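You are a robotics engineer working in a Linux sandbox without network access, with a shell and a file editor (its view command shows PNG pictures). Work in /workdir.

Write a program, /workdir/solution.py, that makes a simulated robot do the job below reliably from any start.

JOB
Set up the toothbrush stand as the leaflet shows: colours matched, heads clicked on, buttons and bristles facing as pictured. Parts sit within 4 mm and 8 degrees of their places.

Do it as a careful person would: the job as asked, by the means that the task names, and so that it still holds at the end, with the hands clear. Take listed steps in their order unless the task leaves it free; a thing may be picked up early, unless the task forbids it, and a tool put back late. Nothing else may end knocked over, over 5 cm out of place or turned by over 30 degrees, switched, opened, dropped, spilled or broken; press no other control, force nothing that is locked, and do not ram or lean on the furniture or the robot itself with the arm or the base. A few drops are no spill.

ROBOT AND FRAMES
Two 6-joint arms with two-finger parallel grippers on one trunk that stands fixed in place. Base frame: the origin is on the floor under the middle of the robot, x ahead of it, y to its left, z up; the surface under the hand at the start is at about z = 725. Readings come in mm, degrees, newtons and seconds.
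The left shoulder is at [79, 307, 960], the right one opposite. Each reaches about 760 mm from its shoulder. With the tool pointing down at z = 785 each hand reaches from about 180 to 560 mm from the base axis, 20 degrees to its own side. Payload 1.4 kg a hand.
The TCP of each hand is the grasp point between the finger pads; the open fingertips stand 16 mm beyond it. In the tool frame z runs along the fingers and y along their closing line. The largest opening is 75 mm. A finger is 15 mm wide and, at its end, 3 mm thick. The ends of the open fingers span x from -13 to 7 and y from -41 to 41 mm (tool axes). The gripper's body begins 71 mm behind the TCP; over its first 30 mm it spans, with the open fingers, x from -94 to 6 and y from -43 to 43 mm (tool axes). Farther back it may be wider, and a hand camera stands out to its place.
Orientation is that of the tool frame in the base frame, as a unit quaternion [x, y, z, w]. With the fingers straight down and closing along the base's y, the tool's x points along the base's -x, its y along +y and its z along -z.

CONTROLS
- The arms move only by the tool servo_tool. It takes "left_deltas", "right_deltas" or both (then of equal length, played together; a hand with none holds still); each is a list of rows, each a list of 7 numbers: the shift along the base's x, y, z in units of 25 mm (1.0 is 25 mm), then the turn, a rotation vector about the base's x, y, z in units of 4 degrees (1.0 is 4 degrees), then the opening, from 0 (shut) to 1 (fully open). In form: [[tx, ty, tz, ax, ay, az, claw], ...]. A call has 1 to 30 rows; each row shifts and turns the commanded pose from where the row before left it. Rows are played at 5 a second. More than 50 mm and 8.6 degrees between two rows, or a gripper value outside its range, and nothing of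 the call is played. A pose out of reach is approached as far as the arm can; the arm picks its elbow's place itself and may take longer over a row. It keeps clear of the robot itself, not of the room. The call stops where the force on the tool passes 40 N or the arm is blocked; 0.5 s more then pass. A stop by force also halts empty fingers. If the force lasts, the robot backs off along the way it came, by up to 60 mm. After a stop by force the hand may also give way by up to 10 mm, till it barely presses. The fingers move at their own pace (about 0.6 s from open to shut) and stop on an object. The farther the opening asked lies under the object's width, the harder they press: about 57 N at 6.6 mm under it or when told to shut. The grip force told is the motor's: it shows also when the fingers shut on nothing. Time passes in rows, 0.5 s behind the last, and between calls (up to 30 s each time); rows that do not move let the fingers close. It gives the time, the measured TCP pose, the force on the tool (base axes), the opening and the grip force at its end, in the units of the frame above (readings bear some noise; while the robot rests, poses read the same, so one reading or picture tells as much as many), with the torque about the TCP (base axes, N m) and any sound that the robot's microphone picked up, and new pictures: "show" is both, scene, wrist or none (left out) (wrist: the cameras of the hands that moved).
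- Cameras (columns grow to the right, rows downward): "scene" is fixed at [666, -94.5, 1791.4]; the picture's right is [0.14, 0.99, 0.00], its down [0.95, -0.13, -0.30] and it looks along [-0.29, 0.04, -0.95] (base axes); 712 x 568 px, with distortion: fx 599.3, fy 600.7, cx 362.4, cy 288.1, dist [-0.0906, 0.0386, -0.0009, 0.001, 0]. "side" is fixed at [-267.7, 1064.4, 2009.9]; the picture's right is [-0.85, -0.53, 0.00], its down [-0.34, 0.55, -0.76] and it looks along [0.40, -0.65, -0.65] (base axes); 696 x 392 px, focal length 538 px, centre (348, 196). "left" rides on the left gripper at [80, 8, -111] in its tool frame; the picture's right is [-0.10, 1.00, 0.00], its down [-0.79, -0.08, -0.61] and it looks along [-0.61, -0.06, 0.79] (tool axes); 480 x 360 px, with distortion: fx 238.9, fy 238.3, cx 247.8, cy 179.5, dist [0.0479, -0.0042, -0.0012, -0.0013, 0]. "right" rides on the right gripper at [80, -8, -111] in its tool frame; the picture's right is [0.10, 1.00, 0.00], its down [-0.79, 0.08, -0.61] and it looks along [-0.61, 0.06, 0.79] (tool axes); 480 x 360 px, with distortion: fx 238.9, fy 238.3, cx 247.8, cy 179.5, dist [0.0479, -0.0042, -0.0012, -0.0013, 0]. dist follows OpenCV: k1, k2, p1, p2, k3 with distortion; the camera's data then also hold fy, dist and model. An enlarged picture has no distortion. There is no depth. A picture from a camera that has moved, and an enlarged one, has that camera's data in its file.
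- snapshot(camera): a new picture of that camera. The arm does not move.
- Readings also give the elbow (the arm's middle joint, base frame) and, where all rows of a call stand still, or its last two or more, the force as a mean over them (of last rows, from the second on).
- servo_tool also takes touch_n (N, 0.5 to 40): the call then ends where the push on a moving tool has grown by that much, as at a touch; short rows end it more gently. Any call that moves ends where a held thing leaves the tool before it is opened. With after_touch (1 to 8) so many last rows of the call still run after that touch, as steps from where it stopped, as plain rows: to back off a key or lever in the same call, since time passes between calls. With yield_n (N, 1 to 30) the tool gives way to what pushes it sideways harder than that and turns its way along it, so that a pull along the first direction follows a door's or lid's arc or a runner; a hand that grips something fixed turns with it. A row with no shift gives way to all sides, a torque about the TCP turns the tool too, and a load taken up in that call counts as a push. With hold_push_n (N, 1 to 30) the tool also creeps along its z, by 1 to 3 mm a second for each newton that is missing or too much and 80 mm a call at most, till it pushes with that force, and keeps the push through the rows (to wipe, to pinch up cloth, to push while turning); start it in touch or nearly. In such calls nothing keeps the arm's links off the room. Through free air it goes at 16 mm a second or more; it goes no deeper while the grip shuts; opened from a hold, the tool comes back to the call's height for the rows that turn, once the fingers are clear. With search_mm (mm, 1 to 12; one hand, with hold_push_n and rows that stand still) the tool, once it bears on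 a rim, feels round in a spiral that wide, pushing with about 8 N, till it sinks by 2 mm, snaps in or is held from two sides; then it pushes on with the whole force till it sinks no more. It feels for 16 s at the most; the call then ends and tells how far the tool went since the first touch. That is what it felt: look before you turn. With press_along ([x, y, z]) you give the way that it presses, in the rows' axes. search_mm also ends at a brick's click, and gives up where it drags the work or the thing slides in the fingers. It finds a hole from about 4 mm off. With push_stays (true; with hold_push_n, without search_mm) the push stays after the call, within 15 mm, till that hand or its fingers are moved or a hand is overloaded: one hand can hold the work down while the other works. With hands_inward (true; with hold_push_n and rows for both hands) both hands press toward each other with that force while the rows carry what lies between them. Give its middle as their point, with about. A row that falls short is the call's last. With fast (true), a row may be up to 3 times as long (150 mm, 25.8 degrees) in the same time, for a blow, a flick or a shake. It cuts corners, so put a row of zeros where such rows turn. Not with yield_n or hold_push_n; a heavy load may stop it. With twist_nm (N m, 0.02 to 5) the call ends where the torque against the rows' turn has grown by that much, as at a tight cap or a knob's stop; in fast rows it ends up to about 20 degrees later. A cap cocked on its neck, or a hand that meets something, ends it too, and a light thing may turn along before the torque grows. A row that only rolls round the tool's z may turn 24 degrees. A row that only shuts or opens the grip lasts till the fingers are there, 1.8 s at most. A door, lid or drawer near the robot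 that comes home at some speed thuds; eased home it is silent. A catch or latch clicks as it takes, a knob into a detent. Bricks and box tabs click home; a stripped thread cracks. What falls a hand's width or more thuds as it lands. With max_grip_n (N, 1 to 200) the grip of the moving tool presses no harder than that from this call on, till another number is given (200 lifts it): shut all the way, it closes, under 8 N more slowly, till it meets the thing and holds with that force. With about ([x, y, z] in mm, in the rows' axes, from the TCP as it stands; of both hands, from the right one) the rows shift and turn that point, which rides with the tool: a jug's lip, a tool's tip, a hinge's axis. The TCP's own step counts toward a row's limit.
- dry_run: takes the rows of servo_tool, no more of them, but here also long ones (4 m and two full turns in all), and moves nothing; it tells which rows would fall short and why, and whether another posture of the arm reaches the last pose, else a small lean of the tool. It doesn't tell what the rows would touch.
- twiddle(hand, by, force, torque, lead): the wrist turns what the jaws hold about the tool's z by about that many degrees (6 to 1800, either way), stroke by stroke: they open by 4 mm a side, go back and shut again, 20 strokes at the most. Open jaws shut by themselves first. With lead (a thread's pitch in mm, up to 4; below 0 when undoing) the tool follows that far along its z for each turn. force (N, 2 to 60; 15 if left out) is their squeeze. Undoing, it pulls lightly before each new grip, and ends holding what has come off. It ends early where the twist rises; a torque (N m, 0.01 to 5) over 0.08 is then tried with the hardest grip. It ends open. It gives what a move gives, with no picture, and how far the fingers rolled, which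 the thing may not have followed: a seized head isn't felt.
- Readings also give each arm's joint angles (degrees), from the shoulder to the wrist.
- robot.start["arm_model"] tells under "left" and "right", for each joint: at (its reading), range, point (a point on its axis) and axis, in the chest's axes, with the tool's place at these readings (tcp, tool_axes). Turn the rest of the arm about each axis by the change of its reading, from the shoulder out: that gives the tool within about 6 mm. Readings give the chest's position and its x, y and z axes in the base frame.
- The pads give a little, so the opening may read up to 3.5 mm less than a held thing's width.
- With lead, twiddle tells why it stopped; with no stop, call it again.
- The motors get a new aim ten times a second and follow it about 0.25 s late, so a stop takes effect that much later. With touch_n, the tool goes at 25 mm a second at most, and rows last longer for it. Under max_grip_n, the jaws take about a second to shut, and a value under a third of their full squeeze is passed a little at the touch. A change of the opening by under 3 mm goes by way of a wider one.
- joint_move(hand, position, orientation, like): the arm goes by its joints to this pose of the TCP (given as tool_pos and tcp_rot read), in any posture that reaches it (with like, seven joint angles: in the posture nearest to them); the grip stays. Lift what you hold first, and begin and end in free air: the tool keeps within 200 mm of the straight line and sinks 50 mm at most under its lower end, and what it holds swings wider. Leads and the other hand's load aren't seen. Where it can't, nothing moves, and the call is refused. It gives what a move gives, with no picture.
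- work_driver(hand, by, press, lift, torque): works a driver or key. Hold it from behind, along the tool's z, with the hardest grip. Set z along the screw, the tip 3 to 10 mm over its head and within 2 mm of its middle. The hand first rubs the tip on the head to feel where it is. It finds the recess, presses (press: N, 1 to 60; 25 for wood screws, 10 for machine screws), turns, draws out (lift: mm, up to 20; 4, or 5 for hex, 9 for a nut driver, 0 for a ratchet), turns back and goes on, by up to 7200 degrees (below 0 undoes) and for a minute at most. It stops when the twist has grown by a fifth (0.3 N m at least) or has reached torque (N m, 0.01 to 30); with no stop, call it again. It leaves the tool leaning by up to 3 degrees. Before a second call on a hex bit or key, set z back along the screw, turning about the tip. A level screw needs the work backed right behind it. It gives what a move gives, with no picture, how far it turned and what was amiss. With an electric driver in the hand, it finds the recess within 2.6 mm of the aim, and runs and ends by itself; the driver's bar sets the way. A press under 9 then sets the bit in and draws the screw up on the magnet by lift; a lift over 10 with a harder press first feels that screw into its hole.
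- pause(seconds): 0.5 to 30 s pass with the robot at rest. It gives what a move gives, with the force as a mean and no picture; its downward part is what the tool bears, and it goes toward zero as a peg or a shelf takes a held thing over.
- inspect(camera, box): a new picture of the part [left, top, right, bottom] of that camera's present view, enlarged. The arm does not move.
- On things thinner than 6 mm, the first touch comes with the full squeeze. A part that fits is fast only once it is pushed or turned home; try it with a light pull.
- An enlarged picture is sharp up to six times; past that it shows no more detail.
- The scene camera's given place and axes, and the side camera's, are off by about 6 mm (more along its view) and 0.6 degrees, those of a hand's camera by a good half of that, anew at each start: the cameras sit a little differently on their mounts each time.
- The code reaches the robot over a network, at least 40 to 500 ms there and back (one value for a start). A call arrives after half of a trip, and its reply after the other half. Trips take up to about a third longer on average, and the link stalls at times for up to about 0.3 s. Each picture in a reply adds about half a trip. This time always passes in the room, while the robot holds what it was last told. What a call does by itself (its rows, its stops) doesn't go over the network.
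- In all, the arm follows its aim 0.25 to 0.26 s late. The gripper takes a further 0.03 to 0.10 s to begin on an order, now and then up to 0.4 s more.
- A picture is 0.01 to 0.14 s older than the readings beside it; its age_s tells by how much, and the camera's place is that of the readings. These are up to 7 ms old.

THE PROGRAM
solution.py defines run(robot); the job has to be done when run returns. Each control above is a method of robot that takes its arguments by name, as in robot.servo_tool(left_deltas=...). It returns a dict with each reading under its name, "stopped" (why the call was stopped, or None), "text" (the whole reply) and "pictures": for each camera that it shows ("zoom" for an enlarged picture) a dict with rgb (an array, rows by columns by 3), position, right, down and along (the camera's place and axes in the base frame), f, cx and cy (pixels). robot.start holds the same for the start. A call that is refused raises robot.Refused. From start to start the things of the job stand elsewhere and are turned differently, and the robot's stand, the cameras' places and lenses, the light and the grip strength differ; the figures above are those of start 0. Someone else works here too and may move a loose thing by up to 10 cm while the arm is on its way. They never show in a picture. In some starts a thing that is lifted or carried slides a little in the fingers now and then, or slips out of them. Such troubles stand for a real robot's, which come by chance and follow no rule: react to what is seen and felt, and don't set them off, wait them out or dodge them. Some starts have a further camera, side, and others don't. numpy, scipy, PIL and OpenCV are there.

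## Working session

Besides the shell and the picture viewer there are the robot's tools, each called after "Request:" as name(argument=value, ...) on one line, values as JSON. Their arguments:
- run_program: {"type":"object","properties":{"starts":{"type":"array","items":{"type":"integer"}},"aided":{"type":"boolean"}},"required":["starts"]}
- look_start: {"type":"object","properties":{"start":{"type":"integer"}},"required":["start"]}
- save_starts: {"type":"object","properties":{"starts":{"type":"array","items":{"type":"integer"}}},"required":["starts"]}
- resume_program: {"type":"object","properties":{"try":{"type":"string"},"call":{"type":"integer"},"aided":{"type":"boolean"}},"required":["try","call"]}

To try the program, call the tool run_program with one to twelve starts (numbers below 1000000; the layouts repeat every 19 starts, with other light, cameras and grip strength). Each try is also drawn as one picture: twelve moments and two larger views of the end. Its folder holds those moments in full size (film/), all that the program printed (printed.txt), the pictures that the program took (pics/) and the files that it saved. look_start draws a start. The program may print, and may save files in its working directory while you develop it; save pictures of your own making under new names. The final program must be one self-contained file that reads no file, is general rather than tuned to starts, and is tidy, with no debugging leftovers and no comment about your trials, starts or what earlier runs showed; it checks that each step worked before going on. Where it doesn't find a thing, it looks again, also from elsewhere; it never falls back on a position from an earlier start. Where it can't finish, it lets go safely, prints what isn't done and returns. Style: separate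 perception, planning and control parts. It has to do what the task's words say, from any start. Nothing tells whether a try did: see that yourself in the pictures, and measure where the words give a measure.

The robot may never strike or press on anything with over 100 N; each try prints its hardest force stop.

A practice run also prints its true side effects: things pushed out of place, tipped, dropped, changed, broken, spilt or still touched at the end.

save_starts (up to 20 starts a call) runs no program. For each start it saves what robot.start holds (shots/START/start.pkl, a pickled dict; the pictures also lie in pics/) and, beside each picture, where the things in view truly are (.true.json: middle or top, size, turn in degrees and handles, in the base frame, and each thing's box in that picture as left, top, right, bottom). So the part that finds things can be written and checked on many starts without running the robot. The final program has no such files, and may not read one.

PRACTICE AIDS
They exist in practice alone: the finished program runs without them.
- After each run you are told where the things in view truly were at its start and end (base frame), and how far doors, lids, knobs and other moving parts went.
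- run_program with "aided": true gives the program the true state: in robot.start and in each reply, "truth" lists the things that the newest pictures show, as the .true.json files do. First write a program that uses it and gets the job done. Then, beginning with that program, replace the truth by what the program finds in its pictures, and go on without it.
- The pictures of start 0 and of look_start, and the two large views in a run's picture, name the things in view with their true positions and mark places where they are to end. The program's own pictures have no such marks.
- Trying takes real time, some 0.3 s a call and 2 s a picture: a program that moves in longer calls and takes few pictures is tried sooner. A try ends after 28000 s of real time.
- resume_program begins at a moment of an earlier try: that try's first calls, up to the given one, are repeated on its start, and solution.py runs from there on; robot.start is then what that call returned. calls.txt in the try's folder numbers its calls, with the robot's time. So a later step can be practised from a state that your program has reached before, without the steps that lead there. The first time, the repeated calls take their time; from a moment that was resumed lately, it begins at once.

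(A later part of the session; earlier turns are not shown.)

```bash
cd /workdir; cat src/50_scene.py
```

```text
# =====================================================================
# Perception, part 3: the scene. Known things are followed from picture to
# picture; unknown and missing ones are searched for by their colour.
# =====================================================================

# For each kind of thing: its solids, the colour to search for, and the yaws that look different.
KINDS = {
    'stand': (stand_solids, 'slate', 360), 'rack': (rack_solids, 'sky', 180), 'holder': (holder_solids, 'white', 180),
    'beaker': (beaker_solids, 'yellow', 0), 'handle': (handle_solids, None, 0),
    'dispenser': (dispenser_solids, 'teal', 0), 'ring': (ring_solids, None, 0), 'head': (head_solids, None, 0),
    'leaflet': (leaflet_solids, None, 0),
}
FLOORS = {'stand': STAND_FLOOR, 'rack': RACK_FLOOR, 'holder': HOLDER_FLOOR}
FRONTS = ('handle', 'head')                                 # the last solid of these marks the front
LYING = {'handle': 91, 'dispenser': 90, 'beaker': 93, 'ring': 90, 'head': 91}       # the lean of a fallen part
PLAN_X, PLAN_Y = np.arange(100, 1000, 5.0), np.arange(-700, 700, 5.0)


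class Thing(Node):
    def __init__(self, kind, label=None):
        solids, key, self.yaws = KINDS[kind]
        super().__init__(kind if label is None else f'{label} {kind}', np.eye(4),
                         solids=solids(label) if label in COLOURS else solids())
        self.kind, self.label = kind, label
        self.round, self.radius = kind in LYING and kind not in FRONTS, self.solids[0].points[:, 0].max()
        self.known, self.faced = False, kind not in FRONTS
        self.seen = self.missed = 0             # the last pictures that showed it, and that should have
        self.clues, self.refuted = [], []       # the last pictures in which it was found anew; finds that proved false
        self.glimpsed = False                   # found anew, but from one side only: it may stand or lie
        points = np.vstack([solid.points for solid in self.solids])
        self.box = np.array([points.min(0), points.max(0)])
        self.middle = np.array([0, 0, self.box[1, 2] / 2])
        self.plain = {'handle': self.solids[:-1], 'head': plain_head_solids()}.get(kind, self.solids)
        self.patches = [solid for solid in self.solids if solid.colour == (key or label) and solid.traced]
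        if kind == 'head':
            self.patches = [Solid('blue', self.solids[-1].points), Solid('tufts', points[points[:, 1] > -7.2])]
        elif kind == 'dispenser':
            self.patches.append(Solid('tube', points))

    @property
    def shape(self):
        """The solids to look for; the button or bristles are left out while the front is unknown."""
        return self.solids if self.faced else self.plain

    @property
    def lost(self):
        return not self.known or self.missed > self.seen

    def question(self, count):
        """From now on it counts as lost, unless a picture after this one shows it."""
        self.missed = max(self.missed, count + 0.5)

    @property
    def lying(self):
        return lean_of(self.pose) > 45

    def placed(self):
        pose = self.pose
        return [(solid, pose) for solid in self.shape]

    def level_doubt(self, pose, deviation):
        """A covariance in the thing's own axes at this pose, from deviations in base axes about its middle."""
        return carried(deviation, frame(pose[:3, :3].T, self.middle))

    def slack(self):
        """The covariance of how far it may have been nudged, or have slid in the fingers, unnoticed."""
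        if isinstance(self.parent, Hand):
            return carried(np.array([3, 1, 4, 2 * DEG, 6 * DEG, 2 * DEG]), inverse(self.local)) \
                + np.diag(spread(0, 2, 0, 4) ** 2)
        if self.lying:
            return self.level_doubt(self.pose, spread(6, 4, 5, 6)) + np.diag(spread(0, 0, 0, 20) ** 2)
        return np.diag((spread(6, 0.3, 0.3, 4) if self.parent is None else spread(1, 2, 2, 8)) ** 2)

    def span(self, low=0.0, high=np.inf):
        """The corners of a box around the part of the thing between two heights."""
        box = self.box.clip((-np.inf, -np.inf, low), (np.inf, np.inf, high))
        return apply(self.pose, np.array(list(itertools.product(*box.T))))

    def surroundings(self):
        """The corners of a box that holds the thing whichever way it is turned."""
        return apply(self.pose, self.middle[None]) + CORNERS * (np.ptp(self.box, axis=0).max() / 2 + 5)


class Clue:
    """A view together with what was known when it was taken, so that guesses can be tried on it later."""

    def __init__(self, view, camera_doubt, others):
        self.view, self.camera, self.doubt, self.others = view, view.camera.pose, camera_doubt, others

    def match(self, thing, pose, doubt):
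        pose = inverse(self.camera) @ pose
        carry = adjoint(inverse(pose))
        return Match(self.view, thing.plain, pose, carry @ self.doubt @ carry.T + doubt, self.others)

    def side(self, pose):
        """The direction from which it shows a thing at this pose."""
        return unit(self.camera[:3, 3] - pose[:3, 3])

    def scale(self, pose):
        return self.view.focal / norm(self.camera[:3, 3] - pose[:3, 3])


class Scene:
    def __init__(self, start):
        self.belief, self.hands, self.cameras, self.mounts = Belief(), {}, {}, {}
        for name in HANDS:
            self.hands[name] = self.belief.add(Hand(name, self._reading(start, name)), Hand.DEVIATION)
        for name, picture in start['pictures'].items():
            pose, hand = picture_pose(picture), self.hands.get(name)
            if hand:
                self.mounts[name] = pose = inverse(hand.reading) @ pose
            deviation = spread(2.2, 4.6, 0.3, 0.3) if hand else spread(5, 10, 0.6, 0.6)
            self.cameras[name] = self.belief.add(Node(name, pose, hand), deviation)
        labels = {'handle': COLOURS, 'ring': COLOURS, 'head': ('first', 'second', 'third')}
        things = [Thing(kind, label) for kind in KINDS for label in labels.get(kind, [None])]
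        self.things = {thing.name: self.belief.add(thing, np.zeros(6)) for thing in things}
        self.lenses, self.samples = dict(start['pictures']), {name: [] for name in self.cameras}
        self.wood, self.count, self.edges = {}, 0, None
        self.plan = np.zeros((3, len(PLAN_X), len(PLAN_Y)), np.float32)
        self.read(start)

    @staticmethod
    def _reading(reply, name):
        return frame(Rotation.from_quat(reply[f'{name}_tcp_rot']).as_matrix(), reply[f'{name}_tool_pos'])

    def read(self, reply):
        for name, hand in self.hands.items():
            if f'{name}_tool_pos' in reply:
                hand.take_reading(self._reading(reply, name), self.belief)
                hand.opening = reply[f'{name}_width']

    def known(self, *kinds):
        return [thing for thing in self.things.values() if thing.known and (not kinds or thing.kind in kinds)]

    def see(self, name, picture, enlarged=False, search=True):
        """Takes in one picture of the named camera."""
        hand = self.hands.get(name)
        if hand:
            hand.take_reading(picture_pose(picture) @ inverse(self.mounts[name]), self.belief)
        if not enlarged and len(self.samples[name]) < 5:
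            self.samples[name].append(picture)
            self.wood[name] = wood_colour(self.samples[name])
        if self.wood.get(name) is None:
            return None
        self.count += 1
        view = View(picture, self.cameras[name], self.wood[name])
        if hand and hand.held is None and not enlarged:
            self._see_fingers(view, hand)
        for thing in self._in_view(view):
            self._follow(view, thing)
        for thing in self.things.values():
            if search and (thing.lost or thing.glimpsed) and thing.parent is None:
                self._search(view, thing)
            if thing.kind == 'head' and not thing.lost:
                self._see_tufts(view, thing)
            elif thing.kind == 'handle' and thing.seen == self.count:
                self._see_button(view, thing)
        if not enlarged and not self.things['leaflet'].known:
            self._map(view)
        return view

    def solids(self, *but):
        """The solids of the robot and the known things with their poses, but for those of the given nodes."""
        nodes = [node for node in (*self.hands.values(), *self.known()) if node not in but]
        return [item for node in nodes for item in node.placed()] + [(SHELF, np.eye(4))]

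    def clear_share(self, name, camera, points, placed):
        """The share of the points that the named camera would see from this pose, past the given solids."""
        back, lens = inverse(camera), self.lenses[name]
        seen = apply(back, points)
        pixels = (lens['cx'], lens['cy']) + lens['f'] * seen[:, :2] / seen[:, 2:].clip(1, None)
        inside = ((pixels > 20) & (pixels < np.array(lens['rgb'].shape[1::-1]) - 20)).all(1) & (seen[:, 2] > 20)
        if not inside.any():
            return 0.0
        return np.mean(inside & (first_hits(unit(seen), [(solid, back @ pose) for solid, pose in placed])[0] > norm(seen)))

    # ----- following known things -----

    def _others(self, view, *but):
        back = inverse(view.camera.pose)
        return [(solid, back @ pose) for solid, pose in self.solids(*but)]

    def _in_view(self, view):
        """The known things in the picture, the clearest first."""
        back, weights = inverse(view.camera.pose), {}
        for thing in self.known():
            outline = Outline(view, thing.shape, back @ thing.pose, [])
            if len(outline):
                outline = Outline(view, thing.shape, back @ thing.pose, self._others(view, thing))
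                weights[thing] = len(outline) * (0.3 if thing.kind in ('head', 'ring', 'holder') else 1)
        return sorted((thing for thing in weights if weights[thing]), key=weights.get, reverse=True)

    def _see_fingers(self, view, hand):
        pose, jacobian = self.belief.relative(hand, view.camera)
        doubt = self.belief.doubt(hand, view.camera)
        match = Match(view, hand.fingers(), pose, doubt + np.diag(spread(0.3, 0.3, 0.1, 0.1) ** 2), [])
        if match.count > 20 and match.support > 0.7 and match.surprise < 25:
            self.belief.update(jacobian, *match.blurred(spread(0.4, 0.4, 0.5, 0.5)))

    def _follow(self, view, thing):
        """Matches a thing where it is expected and, if that fits badly, as if it or its base had been nudged."""
        self.belief.loosen(thing, thing.slack() / 3600)
        pose, jacobian = self.belief.relative(thing, view.camera)
        doubt, others = self.belief.doubt(thing, view.camera), self._others(view, thing)
        match = Match(view, thing.shape, pose, doubt, others)
        if match.count < 12:
            return
        nudges, root = [(thing, thing.slack())], thing.root
        if isinstance(root, Hand):
            nudges.append((thing, 9 * thing.slack()))
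        elif root is not thing and root.seen < self.count:
            nudges.append((root, root.slack()))
        for node, slack in nudges:
            if match.support < 0.8 or match.surprise > 25:
                carry = adjoint(inverse(thing.pose) @ node.pose)
                wider = Match(view, thing.shape, pose, doubt + carry @ slack @ carry.T, others)
                better = wider.found.sum() > (0.9 if match.surprise > 25 else 1.25) * match.found.sum()
                if better and wider.count >= 30 and wider.support > 0.78 and wider.surprise < 25:
                    self.belief.loosen(node, slack)
                    match = wider
                    break
        if match.surprise < 25 and match.support > (0.6 if match.certain else 0.75):
            self.belief.update(jacobian, *match.blurred(spread(0.15, 0.15, 0.08, self._yaw_blur(view, thing, match))))
            if match.count >= 20:
                thing.seen = self.count
        elif match.count >= 20 and match.filled < 0.3:
            thing.missed = self.count

    @staticmethod
    def _yaw_blur(view, thing, match):
        """An outline tells which way a button faces only if that is seen in full, and never which way bristles do."""
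        if thing.kind != 'handle':
            return 40.0 if thing.kind == 'head' else 0.08
        pose, button = inverse(view.camera.pose) @ thing.pose, thing.solids[-1]
        facing = unit(inverse(pose)[:3, 3] - button.centre)[1] < -0.47
        shown = match.found[match.outline.owner == len(thing.solids) - 1].sum()
        return 1.0 if facing and shown >= 10 and view.contains(view.project(apply(pose, button.points))).all() else 40.0

    def _turn(self, thing, yaw, deviation):
        self.belief.hang(thing, thing.parent, turn('z', yaw))
        self.belief.loosen(thing, spread(0, 0, 0, deviation))
        thing.faced = True

    def _see_button(self, view, handle):
        """Turns a handle so that its button lies where the picture shows it; doubts its front if it is missing."""
        yaws = np.arange(-180, 180, 5)
        poses = inverse(view.camera.pose) @ handle.pose @ turn('z', yaws)
        spots = apply(poses, np.array([[0, -handle.radius, BUTTON_Z]]))[:, 0]
        rays, pixels = unit(spots), view.project(spots)
        size = view.focal * 10 / spots[:, 2] * (rays * poses[:, :3, 1]).sum(1)
        size *= view.contains(pixels) & (first_hits(rays, self._others(view, handle))[0] > norm(spots) - 3)
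        evidence = sample(view.share['white'], pixels) * (size > 3)
        mean = np.sum(evidence ** 4 * np.exp(1j * yaws * DEG))
        yaw = np.angle(mean) / DEG

        def in_full_view(yaw):
            return size[np.abs(wrap(yaws - yaw)) < 33].min() > 6

        if (evidence > 0.6).sum() >= 3 and abs(mean) > 0.9 * np.sum(evidence ** 4):
            if not handle.faced or (abs(yaw) > 10 and in_full_view(yaw)):
                self._turn(handle, yaw, 10)
        if not isinstance(handle.parent, Hand) and in_full_view(0) and evidence[np.abs(yaws) < 33].max() < 0.3:
            handle.faced = False

    def _see_tufts(self, view, head):
        """Takes in which way a head faces, if the picture shows its bristles large and in full."""
        pose = inverse(view.camera.pose) @ head.pose
        spots = apply(pose, DISC_Z * UP + 8 * CORNERS)
        if not (20 < spots[:, 2].min() < view.focal / 2.3 and view.contains(view.project(spots)).all()) or (
                first_hits(unit(spots), self._others(view, head))[0] < norm(spots) - 10).any():
            return
        tufts = Tufts(view, pose)
        if tufts.likeness < 0.88 or tufts.deviation > 15:
            return
        doubt = self.belief.doubt(head, view.camera)[5, 5] / DEG ** 2
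        if not head.faced or tufts.yaw ** 2 > 6 * (doubt + tufts.deviation ** 2):
            self._turn(head, tufts.yaw, tufts.deviation + 2)
        elif tufts.deviation < 5:
            self.belief.pin(head, view.camera, pose @ turn('z', tufts.yaw), spread(1e3, 1e3, 1e3, tufts.deviation))

    # ----- searching -----

    def floor_at(self, point, thing):
        """The height of what a thing at this point stands on."""
        for plate_ in self.known(*FLOORS):
            local = apply(inverse(plate_.pose), np.array([point]))[0]
            if thing.kind not in FLOORS and (np.abs(local[:2]) < plate_.solids[0].points[:, :2].max(0)).all():
                return TABLE_Z + FLOORS[plate_.kind]
        return TABLE_Z

    def _guesses(self, view, thing, patch, attitudes, blob):
        """Poses, in one of the attitudes, in which a patch of the thing would lie at the blob; each with its fit."""
        camera, moments = view.camera.pose, cv2.moments(blob)
        ray = camera[:3, :3] @ view.rays(np.array([moments['m10'], moments['m01']]) / moments['m00'])
        if ray[2] > -0.1:
            return []
        centres, floor = apply(attitudes, patch.centre[None])[:, 0], TABLE_Z
        for _ in range(2):
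            points = camera[:3, 3] + np.outer(floor + centres[:, 2] - camera[2, 3], ray / ray[2])
            floor = self.floor_at(points.mean(0), thing)
        poses = frame(position=points - centres) @ attitudes
        seen = inverse(camera) @ poses
        fits = view.stems(seen) if patch.colour == 'blue' else view.overlaps(patch, seen, blob)
        peaks = ndimage.maximum_filter1d(fits, 9, mode='wrap')
        return [(fit, pose) for fit, peak, pose in zip(fits, peaks, poses) if fit == peak > 0.3]

    def _plausible(self, view, thing, pose):
        """Whether a thing can be there: on the table, and not inside another one."""
        if not (PLAN_X[0] < pose[0, 3] < PLAN_X[-1] and PLAN_Y[0] < pose[1, 3] < PLAN_Y[-1]):
            return False
        if any(norm(pose[:3, 3] - false[:3, 3]) < 15 for false in thing.refuted):
            return False
        middle = apply(pose, thing.solids[0].centre[None])
        for other in self.known():
            local = apply(inverse(other.pose), middle)[0]
            if other is not thing and other.kind != 'holder' and not other.lost and any(
                    (solid.planes[:, :3] @ local + solid.planes[:, 3]).max() < 0 for solid in other.solids):
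                return False
        if thing.seen and self.edges is not None:
            return self.inland(middle[0]) > -20
        angles = np.linspace(0, 2 * np.pi, 16, endpoint=False)
        size = np.abs(thing.solids[0].points[:, :2]).max(0) + (30 if thing.kind == 'handle' else 10)
        around = np.c_[np.c_[np.cos(angles), np.sin(angles)] * size * 1.3, np.zeros(16)]
        pixels = view.project(apply(inverse(view.camera.pose) @ pose, around))
        return sample(view.share['wood'] + view.share['sky'], pixels).mean() > 0.3

    def _candidates(self, view, thing, others):
        """Likely poses. A part that was seen before may have fallen over since."""
        attitudes = [turn('z', np.arange(0, 360 if thing.kind == 'head' else max(thing.yaws, 1), 6))]
        if thing.seen and thing.kind in LYING:
            fallen = turn('z', np.arange(0, 360, 6)) @ shift(z=thing.radius) @ turn('x', LYING[thing.kind])
            attitudes.append(np.vstack([fallen @ turn('z', roll) for roll in ((90, 180, 270) if thing.kind == 'head' else (0,))]))
        poses = []
        for patch in thing.patches if thing.seen else [patch for patch in thing.patches[:2] if thing.kind != 'head']:
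            like = ('dark', 'bristle', patch.colour, *MIXTURES.get(patch.colour, ())) if thing.seen else ()
            known = [(solid, pose) for solid, pose in others if solid.colour in like
                     or (solid.colour == 'dark' and solid.radius < 75 and view.camera.parent)]
            blobs = view.blobs(patch.colour, cv2.dilate(view.mask(known), np.ones((7, 7), np.uint8)))
            for each in attitudes:
                guesses = [guess for blob in blobs for guess in self._guesses(view, thing, patch, each, blob)]
                ranked = (pose for _, pose in sorted(guesses, key=lambda guess: -guess[0]))
                poses += itertools.islice((pose for pose in ranked if self._plausible(view, thing, pose)), 4)
        return poses

    def _search(self, view, thing):
        """Takes the pose that fits best in this view and in the last ones that showed the thing."""
        clue, options = Clue(view, self.belief.doubt(view.camera, None), self._others(view, thing)), []
        for pose in self._candidates(view, thing, clue.others) + ([] if thing.lost else [thing.pose]):
            doubt = thing.level_doubt(pose, spread(10, 3, 4, 8) if lean_of(pose) > 45 else
                                      spread(14, 3 if thing.kind == 'handle' else 0.2, 0.1, 6))
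            match = clue.match(thing, pose, doubt)
            if match.count >= (14 if thing.kind == 'ring' else 45) and match.support > 0.78 and match.filled > 0.6:
                earlier = [each.match(thing, pose @ from_twist(match.twist), doubt / 3) for each in thing.clues]
                worth = match.length + sum(max(each.length, 0) for each in earlier)
                options.append((worth * (0.95 if lean_of(pose) > 45 else 1), pose, doubt, match, earlier))
        if not options:
            return
        _, pose, doubt, match, earlier = max(options, key=lambda option: option[0])
        self.belief.reset(thing, None, pose, doubt)
        self.belief.update(self.belief.relative(thing, view.camera)[1], match.information, match.pull)
        confirmed = match.count >= 40 and any(each.count >= 40 and each.support > 0.75 and old.side(pose) @ clue.side(pose) < 0.87
                                              for each, old in zip(earlier, thing.clues))
        thing.glimpsed = thing.seen > 0 and thing.kind in LYING and not confirmed
        rivals = [old for old in thing.clues if old.side(pose) @ clue.side(pose) > 0.97]
        clues = [old for old in thing.clues if old not in rivals] + [max([clue] + rivals, key=lambda each: each.scale(pose))]
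        thing.clues = clues[-3:] if thing.glimpsed else []
        thing.known, thing.seen, thing.faced = True, self.count, thing.kind not in FRONTS
        if thing.kind == 'rack':
            self._find_heads(view, thing)

    def _find_heads(self, view, rack):
        """Turns the rack so that its heads stand where the picture shows them."""
        heads = [thing for thing in self.things.values() if thing.kind == 'head']
        places = [shift(x, RACK_Y, RACK_FLOOR) for x in RACK_X]
        axis = np.vstack([apply(place, np.array([(0, 0, z) for z in range(25, 70, 5)])) for place in places])
        pixels = view.project(apply(inverse(view.camera.pose) @ rack.pose @ turn('z', [0, 180]), axis))
        shown = sample(view.share['bristle'], pixels).mean(1)
        if abs(shown[0] - shown[1]) < 0.25 and any(head.parent is rack or not head.seen for head in heads):
            rack.known = False
            return
        self.belief.hang(rack, None, turn('z', 180 * shown.argmax()))
        for head, place in zip(heads, places):
            if not head.seen:
                self.belief.reset(head, rack, place, spread(0.4, 0.3, 0.6, 3))
                head.known, head.faced, head.seen = True, True, self.count

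    def settle(self, thing):
        """Takes in that a thing stands or lies flat on what is under it, unless it lies across an edge."""
        pose = thing.pose
        if not thing.lying:
            rest = shift(*pose[:2, 3], self.floor_at(pose[:3, 3], thing)) @ turn('z', yaw_of(pose))
            return self.belief.pin(thing, None, rest, spread(1e3, 0.2, 0.2, 1e3))
        floors = {self.floor_at(point, thing) for point in thing.span()}
        rest = shift(*pose[:2, 3], min(floors) + thing.radius) @ laid_flat(pose, LYING[thing.kind])
        offset, rotation = gap_between(pose, rest)
        if len(floors) == 1 and abs(offset[2]) < 7 and norm(rotation) < 7:
            self.belief.pin(thing, None, rest, spread(1e3, 0.4, 1, 1e3), frame(pose[:3, :3].T))

    # ----- the table and the leaflet -----

    def _map(self, view):
        """Adds the picture to a plan of the table's plane: how often seen, as wood and as white."""
        points = np.stack(np.broadcast_arrays(PLAN_X[:, None], PLAN_Y, TABLE_Z), -1)
        seen = apply(inverse(view.camera.pose), points)
        pixels = view.project(seen).clip(-1, 2000)
        hidden = cv2.dilate(view.mask(self._others(view)), np.ones((5, 5), np.uint8))
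        doubt = self.belief.doubt(view.camera, None)
        blur = np.trace(doubt[:3, :3]) + np.trace(doubt[3:5, 3:5]) * (norm(seen) ** 2 / (view.camera.pose[2, 3] - TABLE_Z)) ** 2
        weight = (seen[..., 2] > 50) * view.contains(pixels) * (sample(hidden, pixels) == 0) * 100 / (100 + blur)
        self.plan += weight * np.stack([np.ones_like(weight), *(sample(view.share[c], pixels) for c in ('wood', 'white'))])

    def find_table(self):
        """The table is the hull of the largest wooden patch."""
        wood = ndimage.binary_opening(self.plan[1] > 0.7 * (self.plan[0] + 0.05), iterations=3)
        patches, count = ndimage.label(wood)
        if count:
            i, j = np.nonzero(patches == 1 + np.bincount(patches[wood] - 1).argmax())
            self.edges = ConvexHull(np.c_[PLAN_X[i], PLAN_Y[j]]).equations

    def inland(self, points):
        """How far points lie inside the table's edges."""
        return -(points[..., :2] @ self.edges[:, :2].T + self.edges[:, 2]).max(-1)

    def find_leaflet(self):
        """The leaflet's lower edge has white behind it, and wood before it and at both ends."""
        wood, white = self.plan[1:] / (self.plan[0] + 0.05)
        grid = np.stack(np.broadcast_arrays(np.arange(-55, 56)[:, None] * 5.0, np.arange(-55, 56) * 5.0, 0.0), -1)
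        best = 0
        for yaw in range(0, 360, 3):
            x, y = np.moveaxis(apply(turn('z', -yaw), grid)[..., :2], -1, 0)
            behind, before = (np.abs(x) < 205) & (0 < y) & (y < 50), (np.abs(x) < 205) & (-30 < y) & (y < 0)
            ends = (np.abs(np.abs(x) - 230) < 15) & (-10 < y) & (y < 25)
            score = sum(cv2.filter2D(image, -1, (part / part.sum()).astype(np.float32), borderType=cv2.BORDER_CONSTANT)
                        for image, part in ((white - wood, behind), (wood - white, before), (wood - white, ends)))
            if score.max() > best:
                best, (i, j) = score.max(), np.unravel_index(score.argmax(), score.shape)
                pose = shift(PLAN_X[i], PLAN_Y[j], TABLE_Z) @ turn('z', yaw)
        if best > 1.4:
            self.belief.reset(self.things['leaflet'], None, pose, np.zeros(6))
            self.things['leaflet'].known = True
        return best
```

```bash
cd /workdir; cat src/60_reach.py src/62_transfer.py
```

```text
# =====================================================================
# Planning, part 1: clearances, grasps and ways through the air.
# =====================================================================

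FAR = 25.0                                  # clearances are not told apart beyond this
ROOM = 18.0                                 # with less clearance the hand only moves straight and slowly
GRACE = 2.2                                 # mm and degrees by which margins may shrink once a part is in the hand
STRAIGHT_ELBOW = np.arctan2(FOREARM[1], FOREARM[0]) / DEG - 90
HEADINGS, TILTS = np.arange(0, 360, 10), np.arange(-90, 91, 10)
BACK_OFF = 45.0
LEVERS = np.array([9, 8, 6, 4, 3, 2])        # about how many mm the hand moves for a degree of each joint
OPEN, SHUT = 75.0, 0.0
# For each kind: width, opening for the approach, place of the axis along the pads, heights of the fingertips.
GRIPS = {'handle': (27, 41, 0, (54, 72, 92)), 'dispenser': (28, 42, 0, (44, 62, 82)),
         'beaker': (50, 66, 0, (32, 46, 58)), 'head': (13.6, 28, 11, (7.5,)), 'ring': (18, 32, 15, (1.8,)),
         'stand': (37.4, 52, 10, (STAND_FLOOR + 5, STAND_FLOOR + 11))}


def distances(points, solid, poses):
    """For each pose of a solid, its distance from the nearest of the points."""
    result, reach = np.full(len(poses), FAR), solid.radius + FAR
    if len(poses):
        centres = apply(poses, solid.centre[None])[:, 0]
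        points = points[((points > centres.min(0) - reach) & (points < centres.max(0) + reach)).all(1)]
        for first in range(0, len(poses), 400):
            rows, columns = np.nonzero(cdist(centres[first:first + 400], points) < reach)
            rows += first
            local = np.einsum('ni,nij->nj', points[columns] - poses[rows, :3, 3], poses[rows, :3, :3])
            np.minimum.at(result, rows, (local @ solid.bounds[:, :3].T + solid.bounds[:, 3]).max(1))
    return result


def cloud_of(placed):
    return np.vstack([np.zeros((0, 3))] + [apply(pose, solid.cloud) for solid, pose in placed])


def clearance(points, placed, floor=TABLE_Z):
    """How far solids at stacks of poses stay from the points and the floor. Fingertips may come 3 mm closer."""
    return np.min([np.minimum(distances(points, solid, poses), apply(poses, solid.points)[..., 2].min(1) - floor)
                   + 3 * (solid.colour == 'dark' and solid.traced) for solid, poses in placed], axis=0)


def strain(joints, grace=0.0):
    """Cost of a posture: it grows toward the joints' ends and the straight elbow, and is inf too near them."""
    low = np.maximum(JOINT_LOW, np.where(np.arange(6) == 2, STRAIGHT_ELBOW + 8, -180))
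    room = np.minimum(joints - low, JOINT_HIGH - joints).min(-1) + grace
    cost = np.square(np.maximum(1 - room / 20, 0)) + np.square(joints[..., 4:] / (90, 150)).sum(-1)
    return np.where(room > 3, cost, np.inf)


def crowding(gaps):
    return np.where(gaps > 4, 2 * np.square(np.maximum(1 - gaps / 16, 0)), np.inf)


def all_round(tools):
    """Tool poses in a thing's frame, turned about its axis through the headings."""
    return turn('z', HEADINGS)[:, None, None] @ tools


def tilted_grasps(kind, tilts):
    """Tool poses in a thing's frame, by tilt and height, with the thing's axis between the pads."""
    _, _, along, heights = GRIPS[kind]
    across = (1 + 3.6 * np.clip(tilts / 25, -1, 1)) * along / 15
    poses = turn('y', 180 - tilts) @ shift(-across, 0, -along)
    lowest = apply(poses, FINGERTIP)[..., 2].min(1)
    return shift(z=np.array(heights) - lowest[:, None]) @ poses[:, None]


@functools.cache
def grasps(kind):
    return all_round(tilted_grasps(kind, TILTS))


def lying_grasps(thing):
    """Tool poses in a fallen part's frame that come from above and keep the fingertips off what it lies on."""
    tilts, rolls = np.reshape(np.meshgrid(np.r_[-150:-20:10, 30:160:10], (-20, -10, 0, 10, 20)), (2, -1))
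    pose, (_, opening, along, _) = thing.pose, GRIPS[thing.kind]
    headings = turn('z', np.arctan2(-pose[2, 1], -pose[2, 0]) / DEG + rolls + np.where(tilts < 0, 180, 0))
    tools = headings[:, None] @ tilted_grasps(thing.kind, tilts)
    inward = (headings[:, :3, 0] * np.sign(tilts)[:, None])[:, None]
    tips = apply(tools, np.vstack([(FINGERTIP + (0, opening / 2, 0)) * (1, side, 1) for side in (-1, 1)]))
    floor = max(TABLE_Z, apply(pose, thing.solids[0].points)[:, 2].min())
    back = ((floor + 2 - pose[2, 3] - tips @ pose[2, :3]).max(-1) / -(inward @ pose[2, :3])).clip(-along / 3, None)
    past_axis = (tips * inward[:, :, None]).sum(-1).max(-1) - back
    return (frame(position=-back[..., None] * inward) @ tools)[past_axis > 3.5][None]


def retreats(tools, rise=None):
    """The poses along which the open hand comes and goes; with rise, also those of the lift."""
    poses = [tools @ shift(z=-back) for back in (0, BACK_OFF / 2, BACK_OFF)]
    return poses + ([] if rise is None else [shift(z=rise) @ tools])


def hand_gaps(points, tools, opening):
    """How far the open hand stays from the points while it comes and goes."""
    return np.min([clearance(points, [(solid, poses) for solid in hand_solids('left')[:3]]
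                             + placed_fingers(poses, opening), -np.inf) for poses in retreats(tools)], axis=0)


def own_costs(kind, faced, tools):
    """Cost of grasps all round a thing: the hand must clear it, and the fingers its button or bristles."""
    width, opening, *_ = GRIPS[kind]
    solids = Thing(kind, COLOURS[0] if kind in ('handle', 'ring') else None).solids
    body = cloud_of([(solid, np.eye(4)) for solid in (solids[:-1] if kind in FRONTS else solids)])
    gaps = hand_gaps(body, tools[0].reshape(-1, 4, 4), opening + 2).reshape(tools.shape[1:3])
    costs = np.where(gaps > 3, 0, np.inf) + np.zeros(tools.shape[:3])
    if kind in FRONTS:
        least = {'handle': 0.5, 'head': -2.6}[kind]
        gaps = np.min([distances(solids[-1].cloud, *item) for item in
                       placed_fingers(tools.reshape(-1, 4, 4), width - 2)], axis=0).reshape(costs.shape)
        gaps = gaps if faced else gaps.min(0)
        costs += np.where(gaps > least, 0.3 * np.maximum(1 - (gaps - least) / 3, 0), np.inf)
    tilts = np.arctan2(-tools[..., 2, 0], -tools[..., 2, 2]) / DEG
    return costs + (1.0 if kind in ('head', 'ring') else 0.5) * np.minimum(np.square((tilts - 18) / 28), 4)


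@functools.cache
def grasp_costs(kind, faced):
    return own_costs(kind, faced, grasps(kind))


def reach_costs(hand, tools, rise):
    """What it takes to reach grasps at these tool poses, to come and go and to lift, if nothing is in the way."""
    return np.maximum(*(strain(hand.joints_for(poses)) for poses in (tools, shift(z=rise) @ tools)))


class Space:
    """The room in which one arm moves: the things and the other arm, but for the given ones."""

    def __init__(self, scene, name, *but):
        self.hand = scene.hands[name]
        self.grace = GRACE if self.hand.held else 0.0
        self.points = cloud_of([item for node in (*scene.known(), scene.hands[OTHER[name]])
                                if not any(node.rides_on(left_out) for left_out in (self.hand, *but))
                                for item in node.placed()] + [(SHELF, np.eye(4))])
        self.body = np.vstack([ARM_FOOT.cloud + ARM_BASE[name], SHELF.cloud + SHELF_MARGIN])

    def gaps(self, joints, opening, load=None):
        placed = self.hand.placed(joints, opening)
        tools = placed[len(ARM_SOLIDS)][1]
        carried = [(solid, tools @ load.local) for solid in load.solids] if load else []
        camera = distances(self.body, self.hand.solids[-1], arm_frames(self.hand.name, joints)[-1])
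        return np.minimum(clearance(self.points, placed + carried), camera)

    def costs(self, tools, opening, rise, costs):
        """Adds to the costs of grasps at these tool poses what it takes to reach them, come, go and lift."""
        costs, shape = np.array(costs, float).ravel(), np.shape(costs)
        joints = [self.hand.joints_for(poses) for poses in retreats(tools.reshape(-1, 4, 4), rise)]
        costs += np.max([strain(each, self.grace) for each in joints], axis=0)
        gaps = np.full(len(costs), FAR)
        for each in joints:
            alive = np.isfinite(costs) & (gaps > 4)
            if alive.any():
                gaps[alive] = np.minimum(gaps[alive], self.gaps(each[alive], opening) + self.grace)
        return (costs + crowding(gaps)).reshape(shape)

    def _steps(self, corners):
        """Joint angles along straight lines between corners, close enough together to be checked."""
        pieces = [corners[:1]]
        for a, b in zip(corners, corners[1:]):
            count = int(np.abs(b - a) @ LEVERS / 14) + 1
            pieces.append(np.linspace(a, b, count + 1)[1:])
        return np.vstack(pieces)

    def _routes(self, ends):
        """Routes between two postures by corners above and behind them, the shortest first."""
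        random, rises, corners = np.random.default_rng(0), np.array([25, 50, 80, 120, 170, 230]), []
        for joints, tool in zip(ends, self.hand.frames_at(ends)[-1]):
            inward = unit((ARM_BASE[self.hand.name] - tool[:3, 3]) * (1, 1, 0))
            poses = np.vstack([frame(position=rises[:, None] * (UP + pull * inward)) @ tool for pull in (0, 0.7)]
                              + [tool @ shift(z=-rises[:4])])
            every = np.vstack([self.hand.joints_for(poses), joints + rises[1:, None] * (0, -0.12, 0, 0.04, 0, 0)])
            corners.append(np.vstack([joints, every[np.isfinite(strain(every))]]))
        routes = [np.array([ends[0], a, b, ends[1]]) for a in corners[0] for b in corners[1]]
        for _ in range(300):
            a, b = (each[random.integers(len(each))] for each in corners)
            middle = (a + b) / 2 + random.normal((0, -12, 0, 0, 0, 0), (12, 15, 15, 20, 15, 15))
            if np.isfinite(strain(middle)):
                routes.append(np.array([ends[0], a, middle, b, ends[1]]))
        return sorted(routes, key=lambda route: norm(np.diff(route, axis=0) * LEVERS).sum() + 60 * len(route))

    def _lead(self, joints, opening):
        """Short steps from a posture straight out to where there is room, coming no nearer to anything."""
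        tool, leads = self.hand.frames_at(joints)[-1], []
        for direction in (-tool[:3, 2], unit(UP - tool[:3, 2]), UP):
            steps = self.hand.joints_for(moved(tool, np.arange(8, 121, 8)[:, None] * direction))
            steps = np.vstack([joints, steps[np.minimum.accumulate(np.isfinite(strain(steps)))]])
            gaps = self.gaps(steps, opening, self.hand.held)
            clear = (np.minimum.accumulate(gaps) > gaps[0] - 1.5) & (gaps > ROOM)
            leads += [steps[:clear.argmax() + 1]] if clear.any() else []
        return min(leads, key=len, default=joints[None])

    def _crossing(self, ends, opening):
        """Steps between two postures that keep a margin, except where these do not; longer ones where there is room."""
        places, least = self.hand.frames_at(ends)[-1][:, :3, 3], self.gaps(ends, opening, self.hand.held)
        routes = self._routes(ends)
        for margin, slope, tries in ((FAR - 1, 0.25, 120), (12, 0.15, len(routes))):
            for route in routes[:tries]:
                steps = self._steps(route)
                apart = cdist(self.hand.frames_at(steps)[-1][:, :3, 3], places)
                need = np.minimum(margin, (least - np.clip(least / 5, 1, 3) + slope * apart).min(1))
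                if len(steps) > 8 and (self.gaps(steps[2::6], opening, self.hand.held) < need[2::6]).any():
                    continue
                gaps = self.gaps(steps, opening, self.hand.held)
                if (gaps >= need).all():
                    roomy = (ndimage.minimum_filter1d(gaps, 7) > FAR - 1) & (apart[:, 1] > 0)
                    return steps[~roomy | (np.arange(len(steps)) % 3 == 0)]
        return None

    def way(self, goal, opening):
        """Joint angles, a row apart, along a short and clear way to the goal."""
        start = self.hand.joints
        direct = np.linspace(start, goal, int(np.abs(goal - start) @ LEVERS / 10) + 2)
        if len(direct) < 10 and (gaps := self.gaps(direct, opening, self.hand.held)).min() > gaps[[0, -1]].min() - 0.5:
            return direct
        out, back = self._lead(start, opening), self._lead(goal, opening)[::-1]
        crossing = self._crossing(np.array([out[-1], back[0]]), opening)
        return None if crossing is None else np.vstack([out[1:], crossing, back[1:]])


def viewpoint(scene, name, points, shown, ranges, wish):
    """Cost and joint angles for a hand's camera to see points on the shown things, from a distance within the ranges.
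    wish gives the cost of each direction from the points to the camera."""
    hand, mount, random = scene.hands[name], scene.cameras[name].local, np.random.default_rng(scene.count)
    azimuth, slope, distance = random.uniform((-180, 12, ranges[0]), (180, 90, ranges[1]), (6000, 3)).T
    sight = tool_pose((0, 0, 0), azimuth, 90 - slope)[:, :3, 2]
    tools = tool_pose((0, 0, 0), azimuth + random.normal(0, 18, 6000), 90 - slope - 38 + random.normal(0, 14, 6000))
    tools[:, :3, 3] = points.mean(0) - distance[:, None] * sight - tools[:, :3, :3] @ mount[:3, 3]
    joints = hand.joints_for(tools)
    costs = strain(joints) + wish(-sight) + distance / 300 + np.nan_to_num(norm((joints - hand.joints) * LEVERS)) / 1500
    order, best = np.argsort(costs)[:min(500, np.isfinite(costs).sum())], (np.inf, None)
    if not len(order):
        return best
    placed = scene.solids(hand, *shown)
    for index in order[Space(scene, name).gaps(joints[order], OPEN) > FAR - 1][:60]:
        if costs[index] < best[0]:
            share = scene.clear_share(name, tools[index] @ mount, points, placed + hand.placed(joints[index], OPEN)[2:])
            if share > 0.25:
                best = min(best, (costs[index] + 4 * (1 - share), joints[index]), key=lambda option: option[0])
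    return best


# =====================================================================
# Planning, part 2: which hand takes a part how, and where it sets it down.
# =====================================================================

RELAY = 3.0                                 # the cost of setting a part down on the way and taking it anew
TWIST = 2.0                                 # the cost of gripping it anew in its seat to turn it
LIFT = 26.0                                 # frees a part from its cup or peg
AS_IT_IS = np.where(HEADINGS == 0, 0, np.inf)[:, None, None]       # the costs of a grasp that can't be turned
PULL = 70.0                                 # how far a ring beyond the hands' grasp is drawn in


class Place:
    """Where a thing is set down: a pose in a base's frame (None: the room), entered from depth above it."""

    def __init__(self, base, local, depth=0.0):
        self.base, self.local, self.depth = base, local, depth

    @property
    def pose(self):
        """On a handle, the front lies midway between the handle's and the stand's."""
        if self.base is None:
            return self.local
        off = yaw_of(self.base.local) if self.base.kind == 'handle' and self.base.parent else 0
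        return self.base.pose @ turn('z', -off / 2) @ self.local

    def turned(self, yaw):
        return Place(self.base, self.local @ turn('z', yaw), self.depth)


def leaflet_steps(things):
    """The leaflet's steps in their order, each as the seats of its parts."""
    def socket(colour):
        return Place(things['stand'], shift(SOCKET_X[colour], 0, STAND_FLOOR), SOCKET_TOP - STAND_FLOOR)

    def neck(colour, z):
        return Place(things[f'{colour} handle'], shift(z=z), HANDLE_TOP - z)

    heads = [thing for thing in things.values() if thing.kind == 'head']
    return [{things[f'{colour} handle']: socket(colour) for colour in COLOURS},
            {things[f'{colour} ring']: neck(colour, SHOULDER_Z) for colour in COLOURS},
            {head: neck(colour, NECK_Z) for head, colour in zip(heads, COLOURS)},
            {things['dispenser']: socket('white')},
            {things['beaker']: Place(things['stand'], shift(PEG_X, 0, STAND_FLOOR), PEG_TOP - STAND_FLOOR)}]


def turned_costs(costs):
    """From the costs of grasps on a thing, those on the same thing turned by each of the headings."""
    return np.stack([np.roll(costs, -step, 0) for step in range(len(HEADINGS))])


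def cheapest(options):
    return min(options, key=lambda option: option[0])


class Transfer:
    """The ways to bring a part to its seat: at once, or by a free spot on the table. With no seat the part is
    only put aside, away from the points that are to be kept clear."""

    def __init__(self, scene, thing, seat, keep_clear=np.zeros((0, 3))):
        self.scene, self.thing, self.seat, self.keep_clear = scene, thing, seat, keep_clear
        self.spaces = {name: Space(scene, name, thing, scene.hands[OTHER[name]]) for name in HANDS}
        self.grasps, self.own = grasps(thing.kind), grasp_costs(thing.kind, thing.faced)
        riders = [(solid, inverse(thing.pose) @ pose) for rider in scene.known()
                  if rider.parent is thing for solid, pose in rider.placed()]
        if riders:
            gaps = hand_gaps(cloud_of(riders), self.grasps.reshape(-1, 4, 4), GRIPS[thing.kind][1])
            self.own = self.own + crowding(gaps).reshape(self.own.shape)

    def _costs(self, name, place, tools, own=0.0, checked=True):
        """Costs of tool poses in the part's frame while it is at a place."""
        space, tools, rise = self.spaces[name], place.pose @ tools, max(place.depth + 8, LIFT)
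        if not checked:
            return own + reach_costs(space.hand, tools, rise)
        return space.costs(tools, GRIPS[self.thing.kind][1], rise, own + np.zeros(tools.shape[:-2]))

    def _seat_costs(self):
        if self.seat is None:
            return dict.fromkeys(HANDS, self.own)
        costs = {name: self._costs(name, self.seat, self.grasps, self.own) for name in HANDS}
        return {name: each.min(0) + np.zeros(each.shape) if self.thing.round else each for name, each in costs.items()}

    def _onward(self, spot, checked):
        """By the yaw at which the part stands on a spot: the cost of bringing it to its seat from there."""
        usable = np.where(np.isfinite(self.own).any(0), 0, np.inf)
        there = {name: self._costs(name, spot, self.grasps, usable, checked) for name in HANDS}
        direct = np.min([(turned_costs(there[name]) + self._seat_costs[name]).min((1, 2, 3)) for name in HANDS], 0)
        again = np.min([(turned_costs(there[name]) + self.own).min((1, 2, 3)) for name in HANDS], 0)
        return np.minimum(direct, again + 2 * RELAY + min(costs.min() for costs in self._seat_costs.values()))

    def _spots(self, radius):
        """Points on the table with room around them, each with the cost of its narrowness and distance."""
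        points = np.array([(x, y, TABLE_Z) for x in range(240, 640, 45) for y in range(-450, 451, 45)])
        taken = np.vstack([self.spaces['left'].points, self.keep_clear])
        room = np.minimum(KDTree(taken[:, :2]).query(points[:, :2])[0], self.scene.inland(points))
        costs = np.square(np.maximum(1 - (room - radius) / 90, 0)) + norm(points - self.thing.pose[:3, 3]) / 1000
        return [(point, cost) for point, gap, cost in zip(points, room - radius, costs) if gap > 30]

    def _best(self, tools, sources):
        """Cost, hand, grasp and place, from the costs of taking the part by tool poses turned through the headings."""
        def choice(place, onward, extra, checked=True):
            options = []
            for name, source in sources.items():
                usable = np.where(np.isfinite(source).any(0), 0, np.inf)
                total = turned_costs(self._costs(name, place, tools, usable, checked)) + source
                total += onward[:, None, None, None] + extra
                step, *index = np.unravel_index(total.argmin(), total.shape)
                options.append((total.min(), name, tools[tuple(index)], place.turned(HEADINGS[step])))
            return cheapest(options)

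        best = (np.inf, None, None, None)
        if self.seat is not None:
            right = (HEADINGS == 0) | self.thing.round | (not self.thing.faced)
            best = choice(self.seat, np.where(right, 0, TWIST + np.abs(wrap(HEADINGS)) / 90), 0)
        relay = RELAY * (1 if self.thing.round or self.seat is None else 2)
        if best[0] > relay + min(source.min() for source in sources.values()) + 0.6:
            spots = [(Place(None, shift(*point)), relay + narrow) for point, narrow in self._spots(self.thing.radius)]
            spots = [(choice(spot, self._onward(spot, False), extra, False)[0], spot, extra) for spot, extra in spots]
            for hope, spot, extra in sorted(spots, key=lambda item: item[0])[:12]:
                if hope < best[0] - 0.3:
                    best = cheapest([best, choice(spot, self._onward(spot, True), extra)])
        return best

    def sources(self):
        here = Place(None, self.thing.pose)
        return {name: self._costs(name, here, self.grasps, self.own) for name in HANDS}

    def taking(self):
        """For a part at rest: cost, hand, and the tool's pose in the part's frame."""
        if not self.thing.lying:
            return self._best(self.grasps, self.sources())[:3]
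        tools = lying_grasps(self.thing)
        own = own_costs(self.thing.kind, self.thing.faced, all_round(tools))[0]
        own += 3 * np.abs((self.thing.pose @ tools)[..., 2, 1])
        sources = {name: self._costs(name, Place(None, self.thing.pose), tools, own)[0] for name in HANDS}
        options = [(costs.min() + 6 * RELAY, name, tools[0, costs.argmin()]) for name, costs in sources.items()]
        raising = np.isfinite(np.minimum(*sources.values())) & (tools[0, :, 2, 2] < -0.1)
        if raising.any():
            sources = {name: AS_IT_IS + costs[raising] for name, costs in sources.items()}
            options.append(self._best(all_round(tools[:, raising]), sources)[:3])
        return cheapest(options)

    def setting(self):
        """For a part in the hand: cost and place."""
        cost, _, _, place = self._best(all_round(inverse(self.thing.local)), {self.thing.parent.name: AS_IT_IS})
        return cost, place

    def laying(self):
        """For a fallen part in the hand: cost and place to lay it with its top toward a hand, for a better grasp."""
        thing, space = self.thing, self.spaces[self.thing.parent.name]
        lying = turn('z', -np.arctan2(thing.pose[1, 2], thing.pose[0, 2]) / DEG) @ laid_flat(thing.pose, LYING[thing.kind])
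        options = [(np.inf, None)]
        for point, narrow in self._spots(thing.radius):
            poses = shift(*point + thing.radius * UP) @ turn('z', HEADINGS) @ lying @ shift(*-thing.middle)
            room = np.min([distances(space.points, solid, poses) for solid in thing.solids]
                          + [self.scene.inland(apply(poses, thing.box)).min(1) - 10], axis=0)
            outward = poses[:, :3, 2] @ np.transpose([unit((point - base) * (1, 1, 0)) for base in ARM_BASE.values()])
            wish = (3 * outward + [abs(norm((point - base)[:2]) - 420) / 60 for base in ARM_BASE.values()]).min(1)
            costs = space.costs(poses @ inverse(thing.local), GRIPS[thing.kind][1], LIFT, wish + narrow + crowding(room - 10))
            options.append((costs.min(), Place(None, poses[costs.argmin()])))
        return cheapest(options)

    def neighbour(self):
        """The nearest loose part that may be in the hands' way, if any."""
        loose = {other: norm(other.pose[:2, 3] - self.thing.pose[:2, 3]) for other in self.scene.known(*LYING)
                 if other is not self.thing and other.parent is None and other.kind != 'ring'}
        return min((other for other in loose if loose[other] < 130), key=loose.get, default=None)

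    def twisting(self):
        """For a part in its seat: cost, hand and grasp to turn it toward its front, and how far that goes."""
        wanted, options = yaw_of(inverse(self.thing.pose) @ self.seat.pose), []
        usable = np.where(np.isfinite(self.own).any(0), 0, np.inf)
        for name in HANDS:
            worst = there = self._costs(name, Place(None, self.thing.pose), self.grasps, usable)
            for step in range(1, int(abs(wanted) / 10) + 2):
                worst = np.maximum(worst, np.roll(there, -step if wanted > 0 else step, 0))
                angle = np.clip(wanted, -10 * step, 10 * step)
                total = worst + self.own + (TWIST + abs(wanted - angle) / 30 if angle != wanted else 0)
                options.append((total.min(), name, self.grasps.reshape(-1, 4, 4)[total.argmin()], angle))
        return cheapest(options)

    def drawing(self):
        """For a ring too far away to be gripped: cost, hand, the pose in which the shut fingertips rest in its
        hole, and the way to draw it."""
        options, top = [], self.thing.pose[:3, 3] + 7 * UP
        for name, space in self.spaces.items():
            inward = unit((ARM_BASE[name] - top) * (1, 1, 0))
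            heading, tilt, roll = np.reshape(np.meshgrid((-15, 0, 15), range(20, 70, 4), (-90, 0, 90)), (3, -1))
            tools = tool_pose(top, heading + np.arctan2(-inward[1], -inward[0]) / DEG, tilt) @ turn('z', roll)
            tools = tools @ shift(-1, 0, -14)
            costs = np.max([space.costs(moved(tools, part * PULL * inward), SHUT, LIFT, tilt / 30) for part in (0, 0.5, 1)], 0)
            options.append((costs.min(), name, tools[costs.argmin()], PULL * inward))
        return cheapest(options)
```

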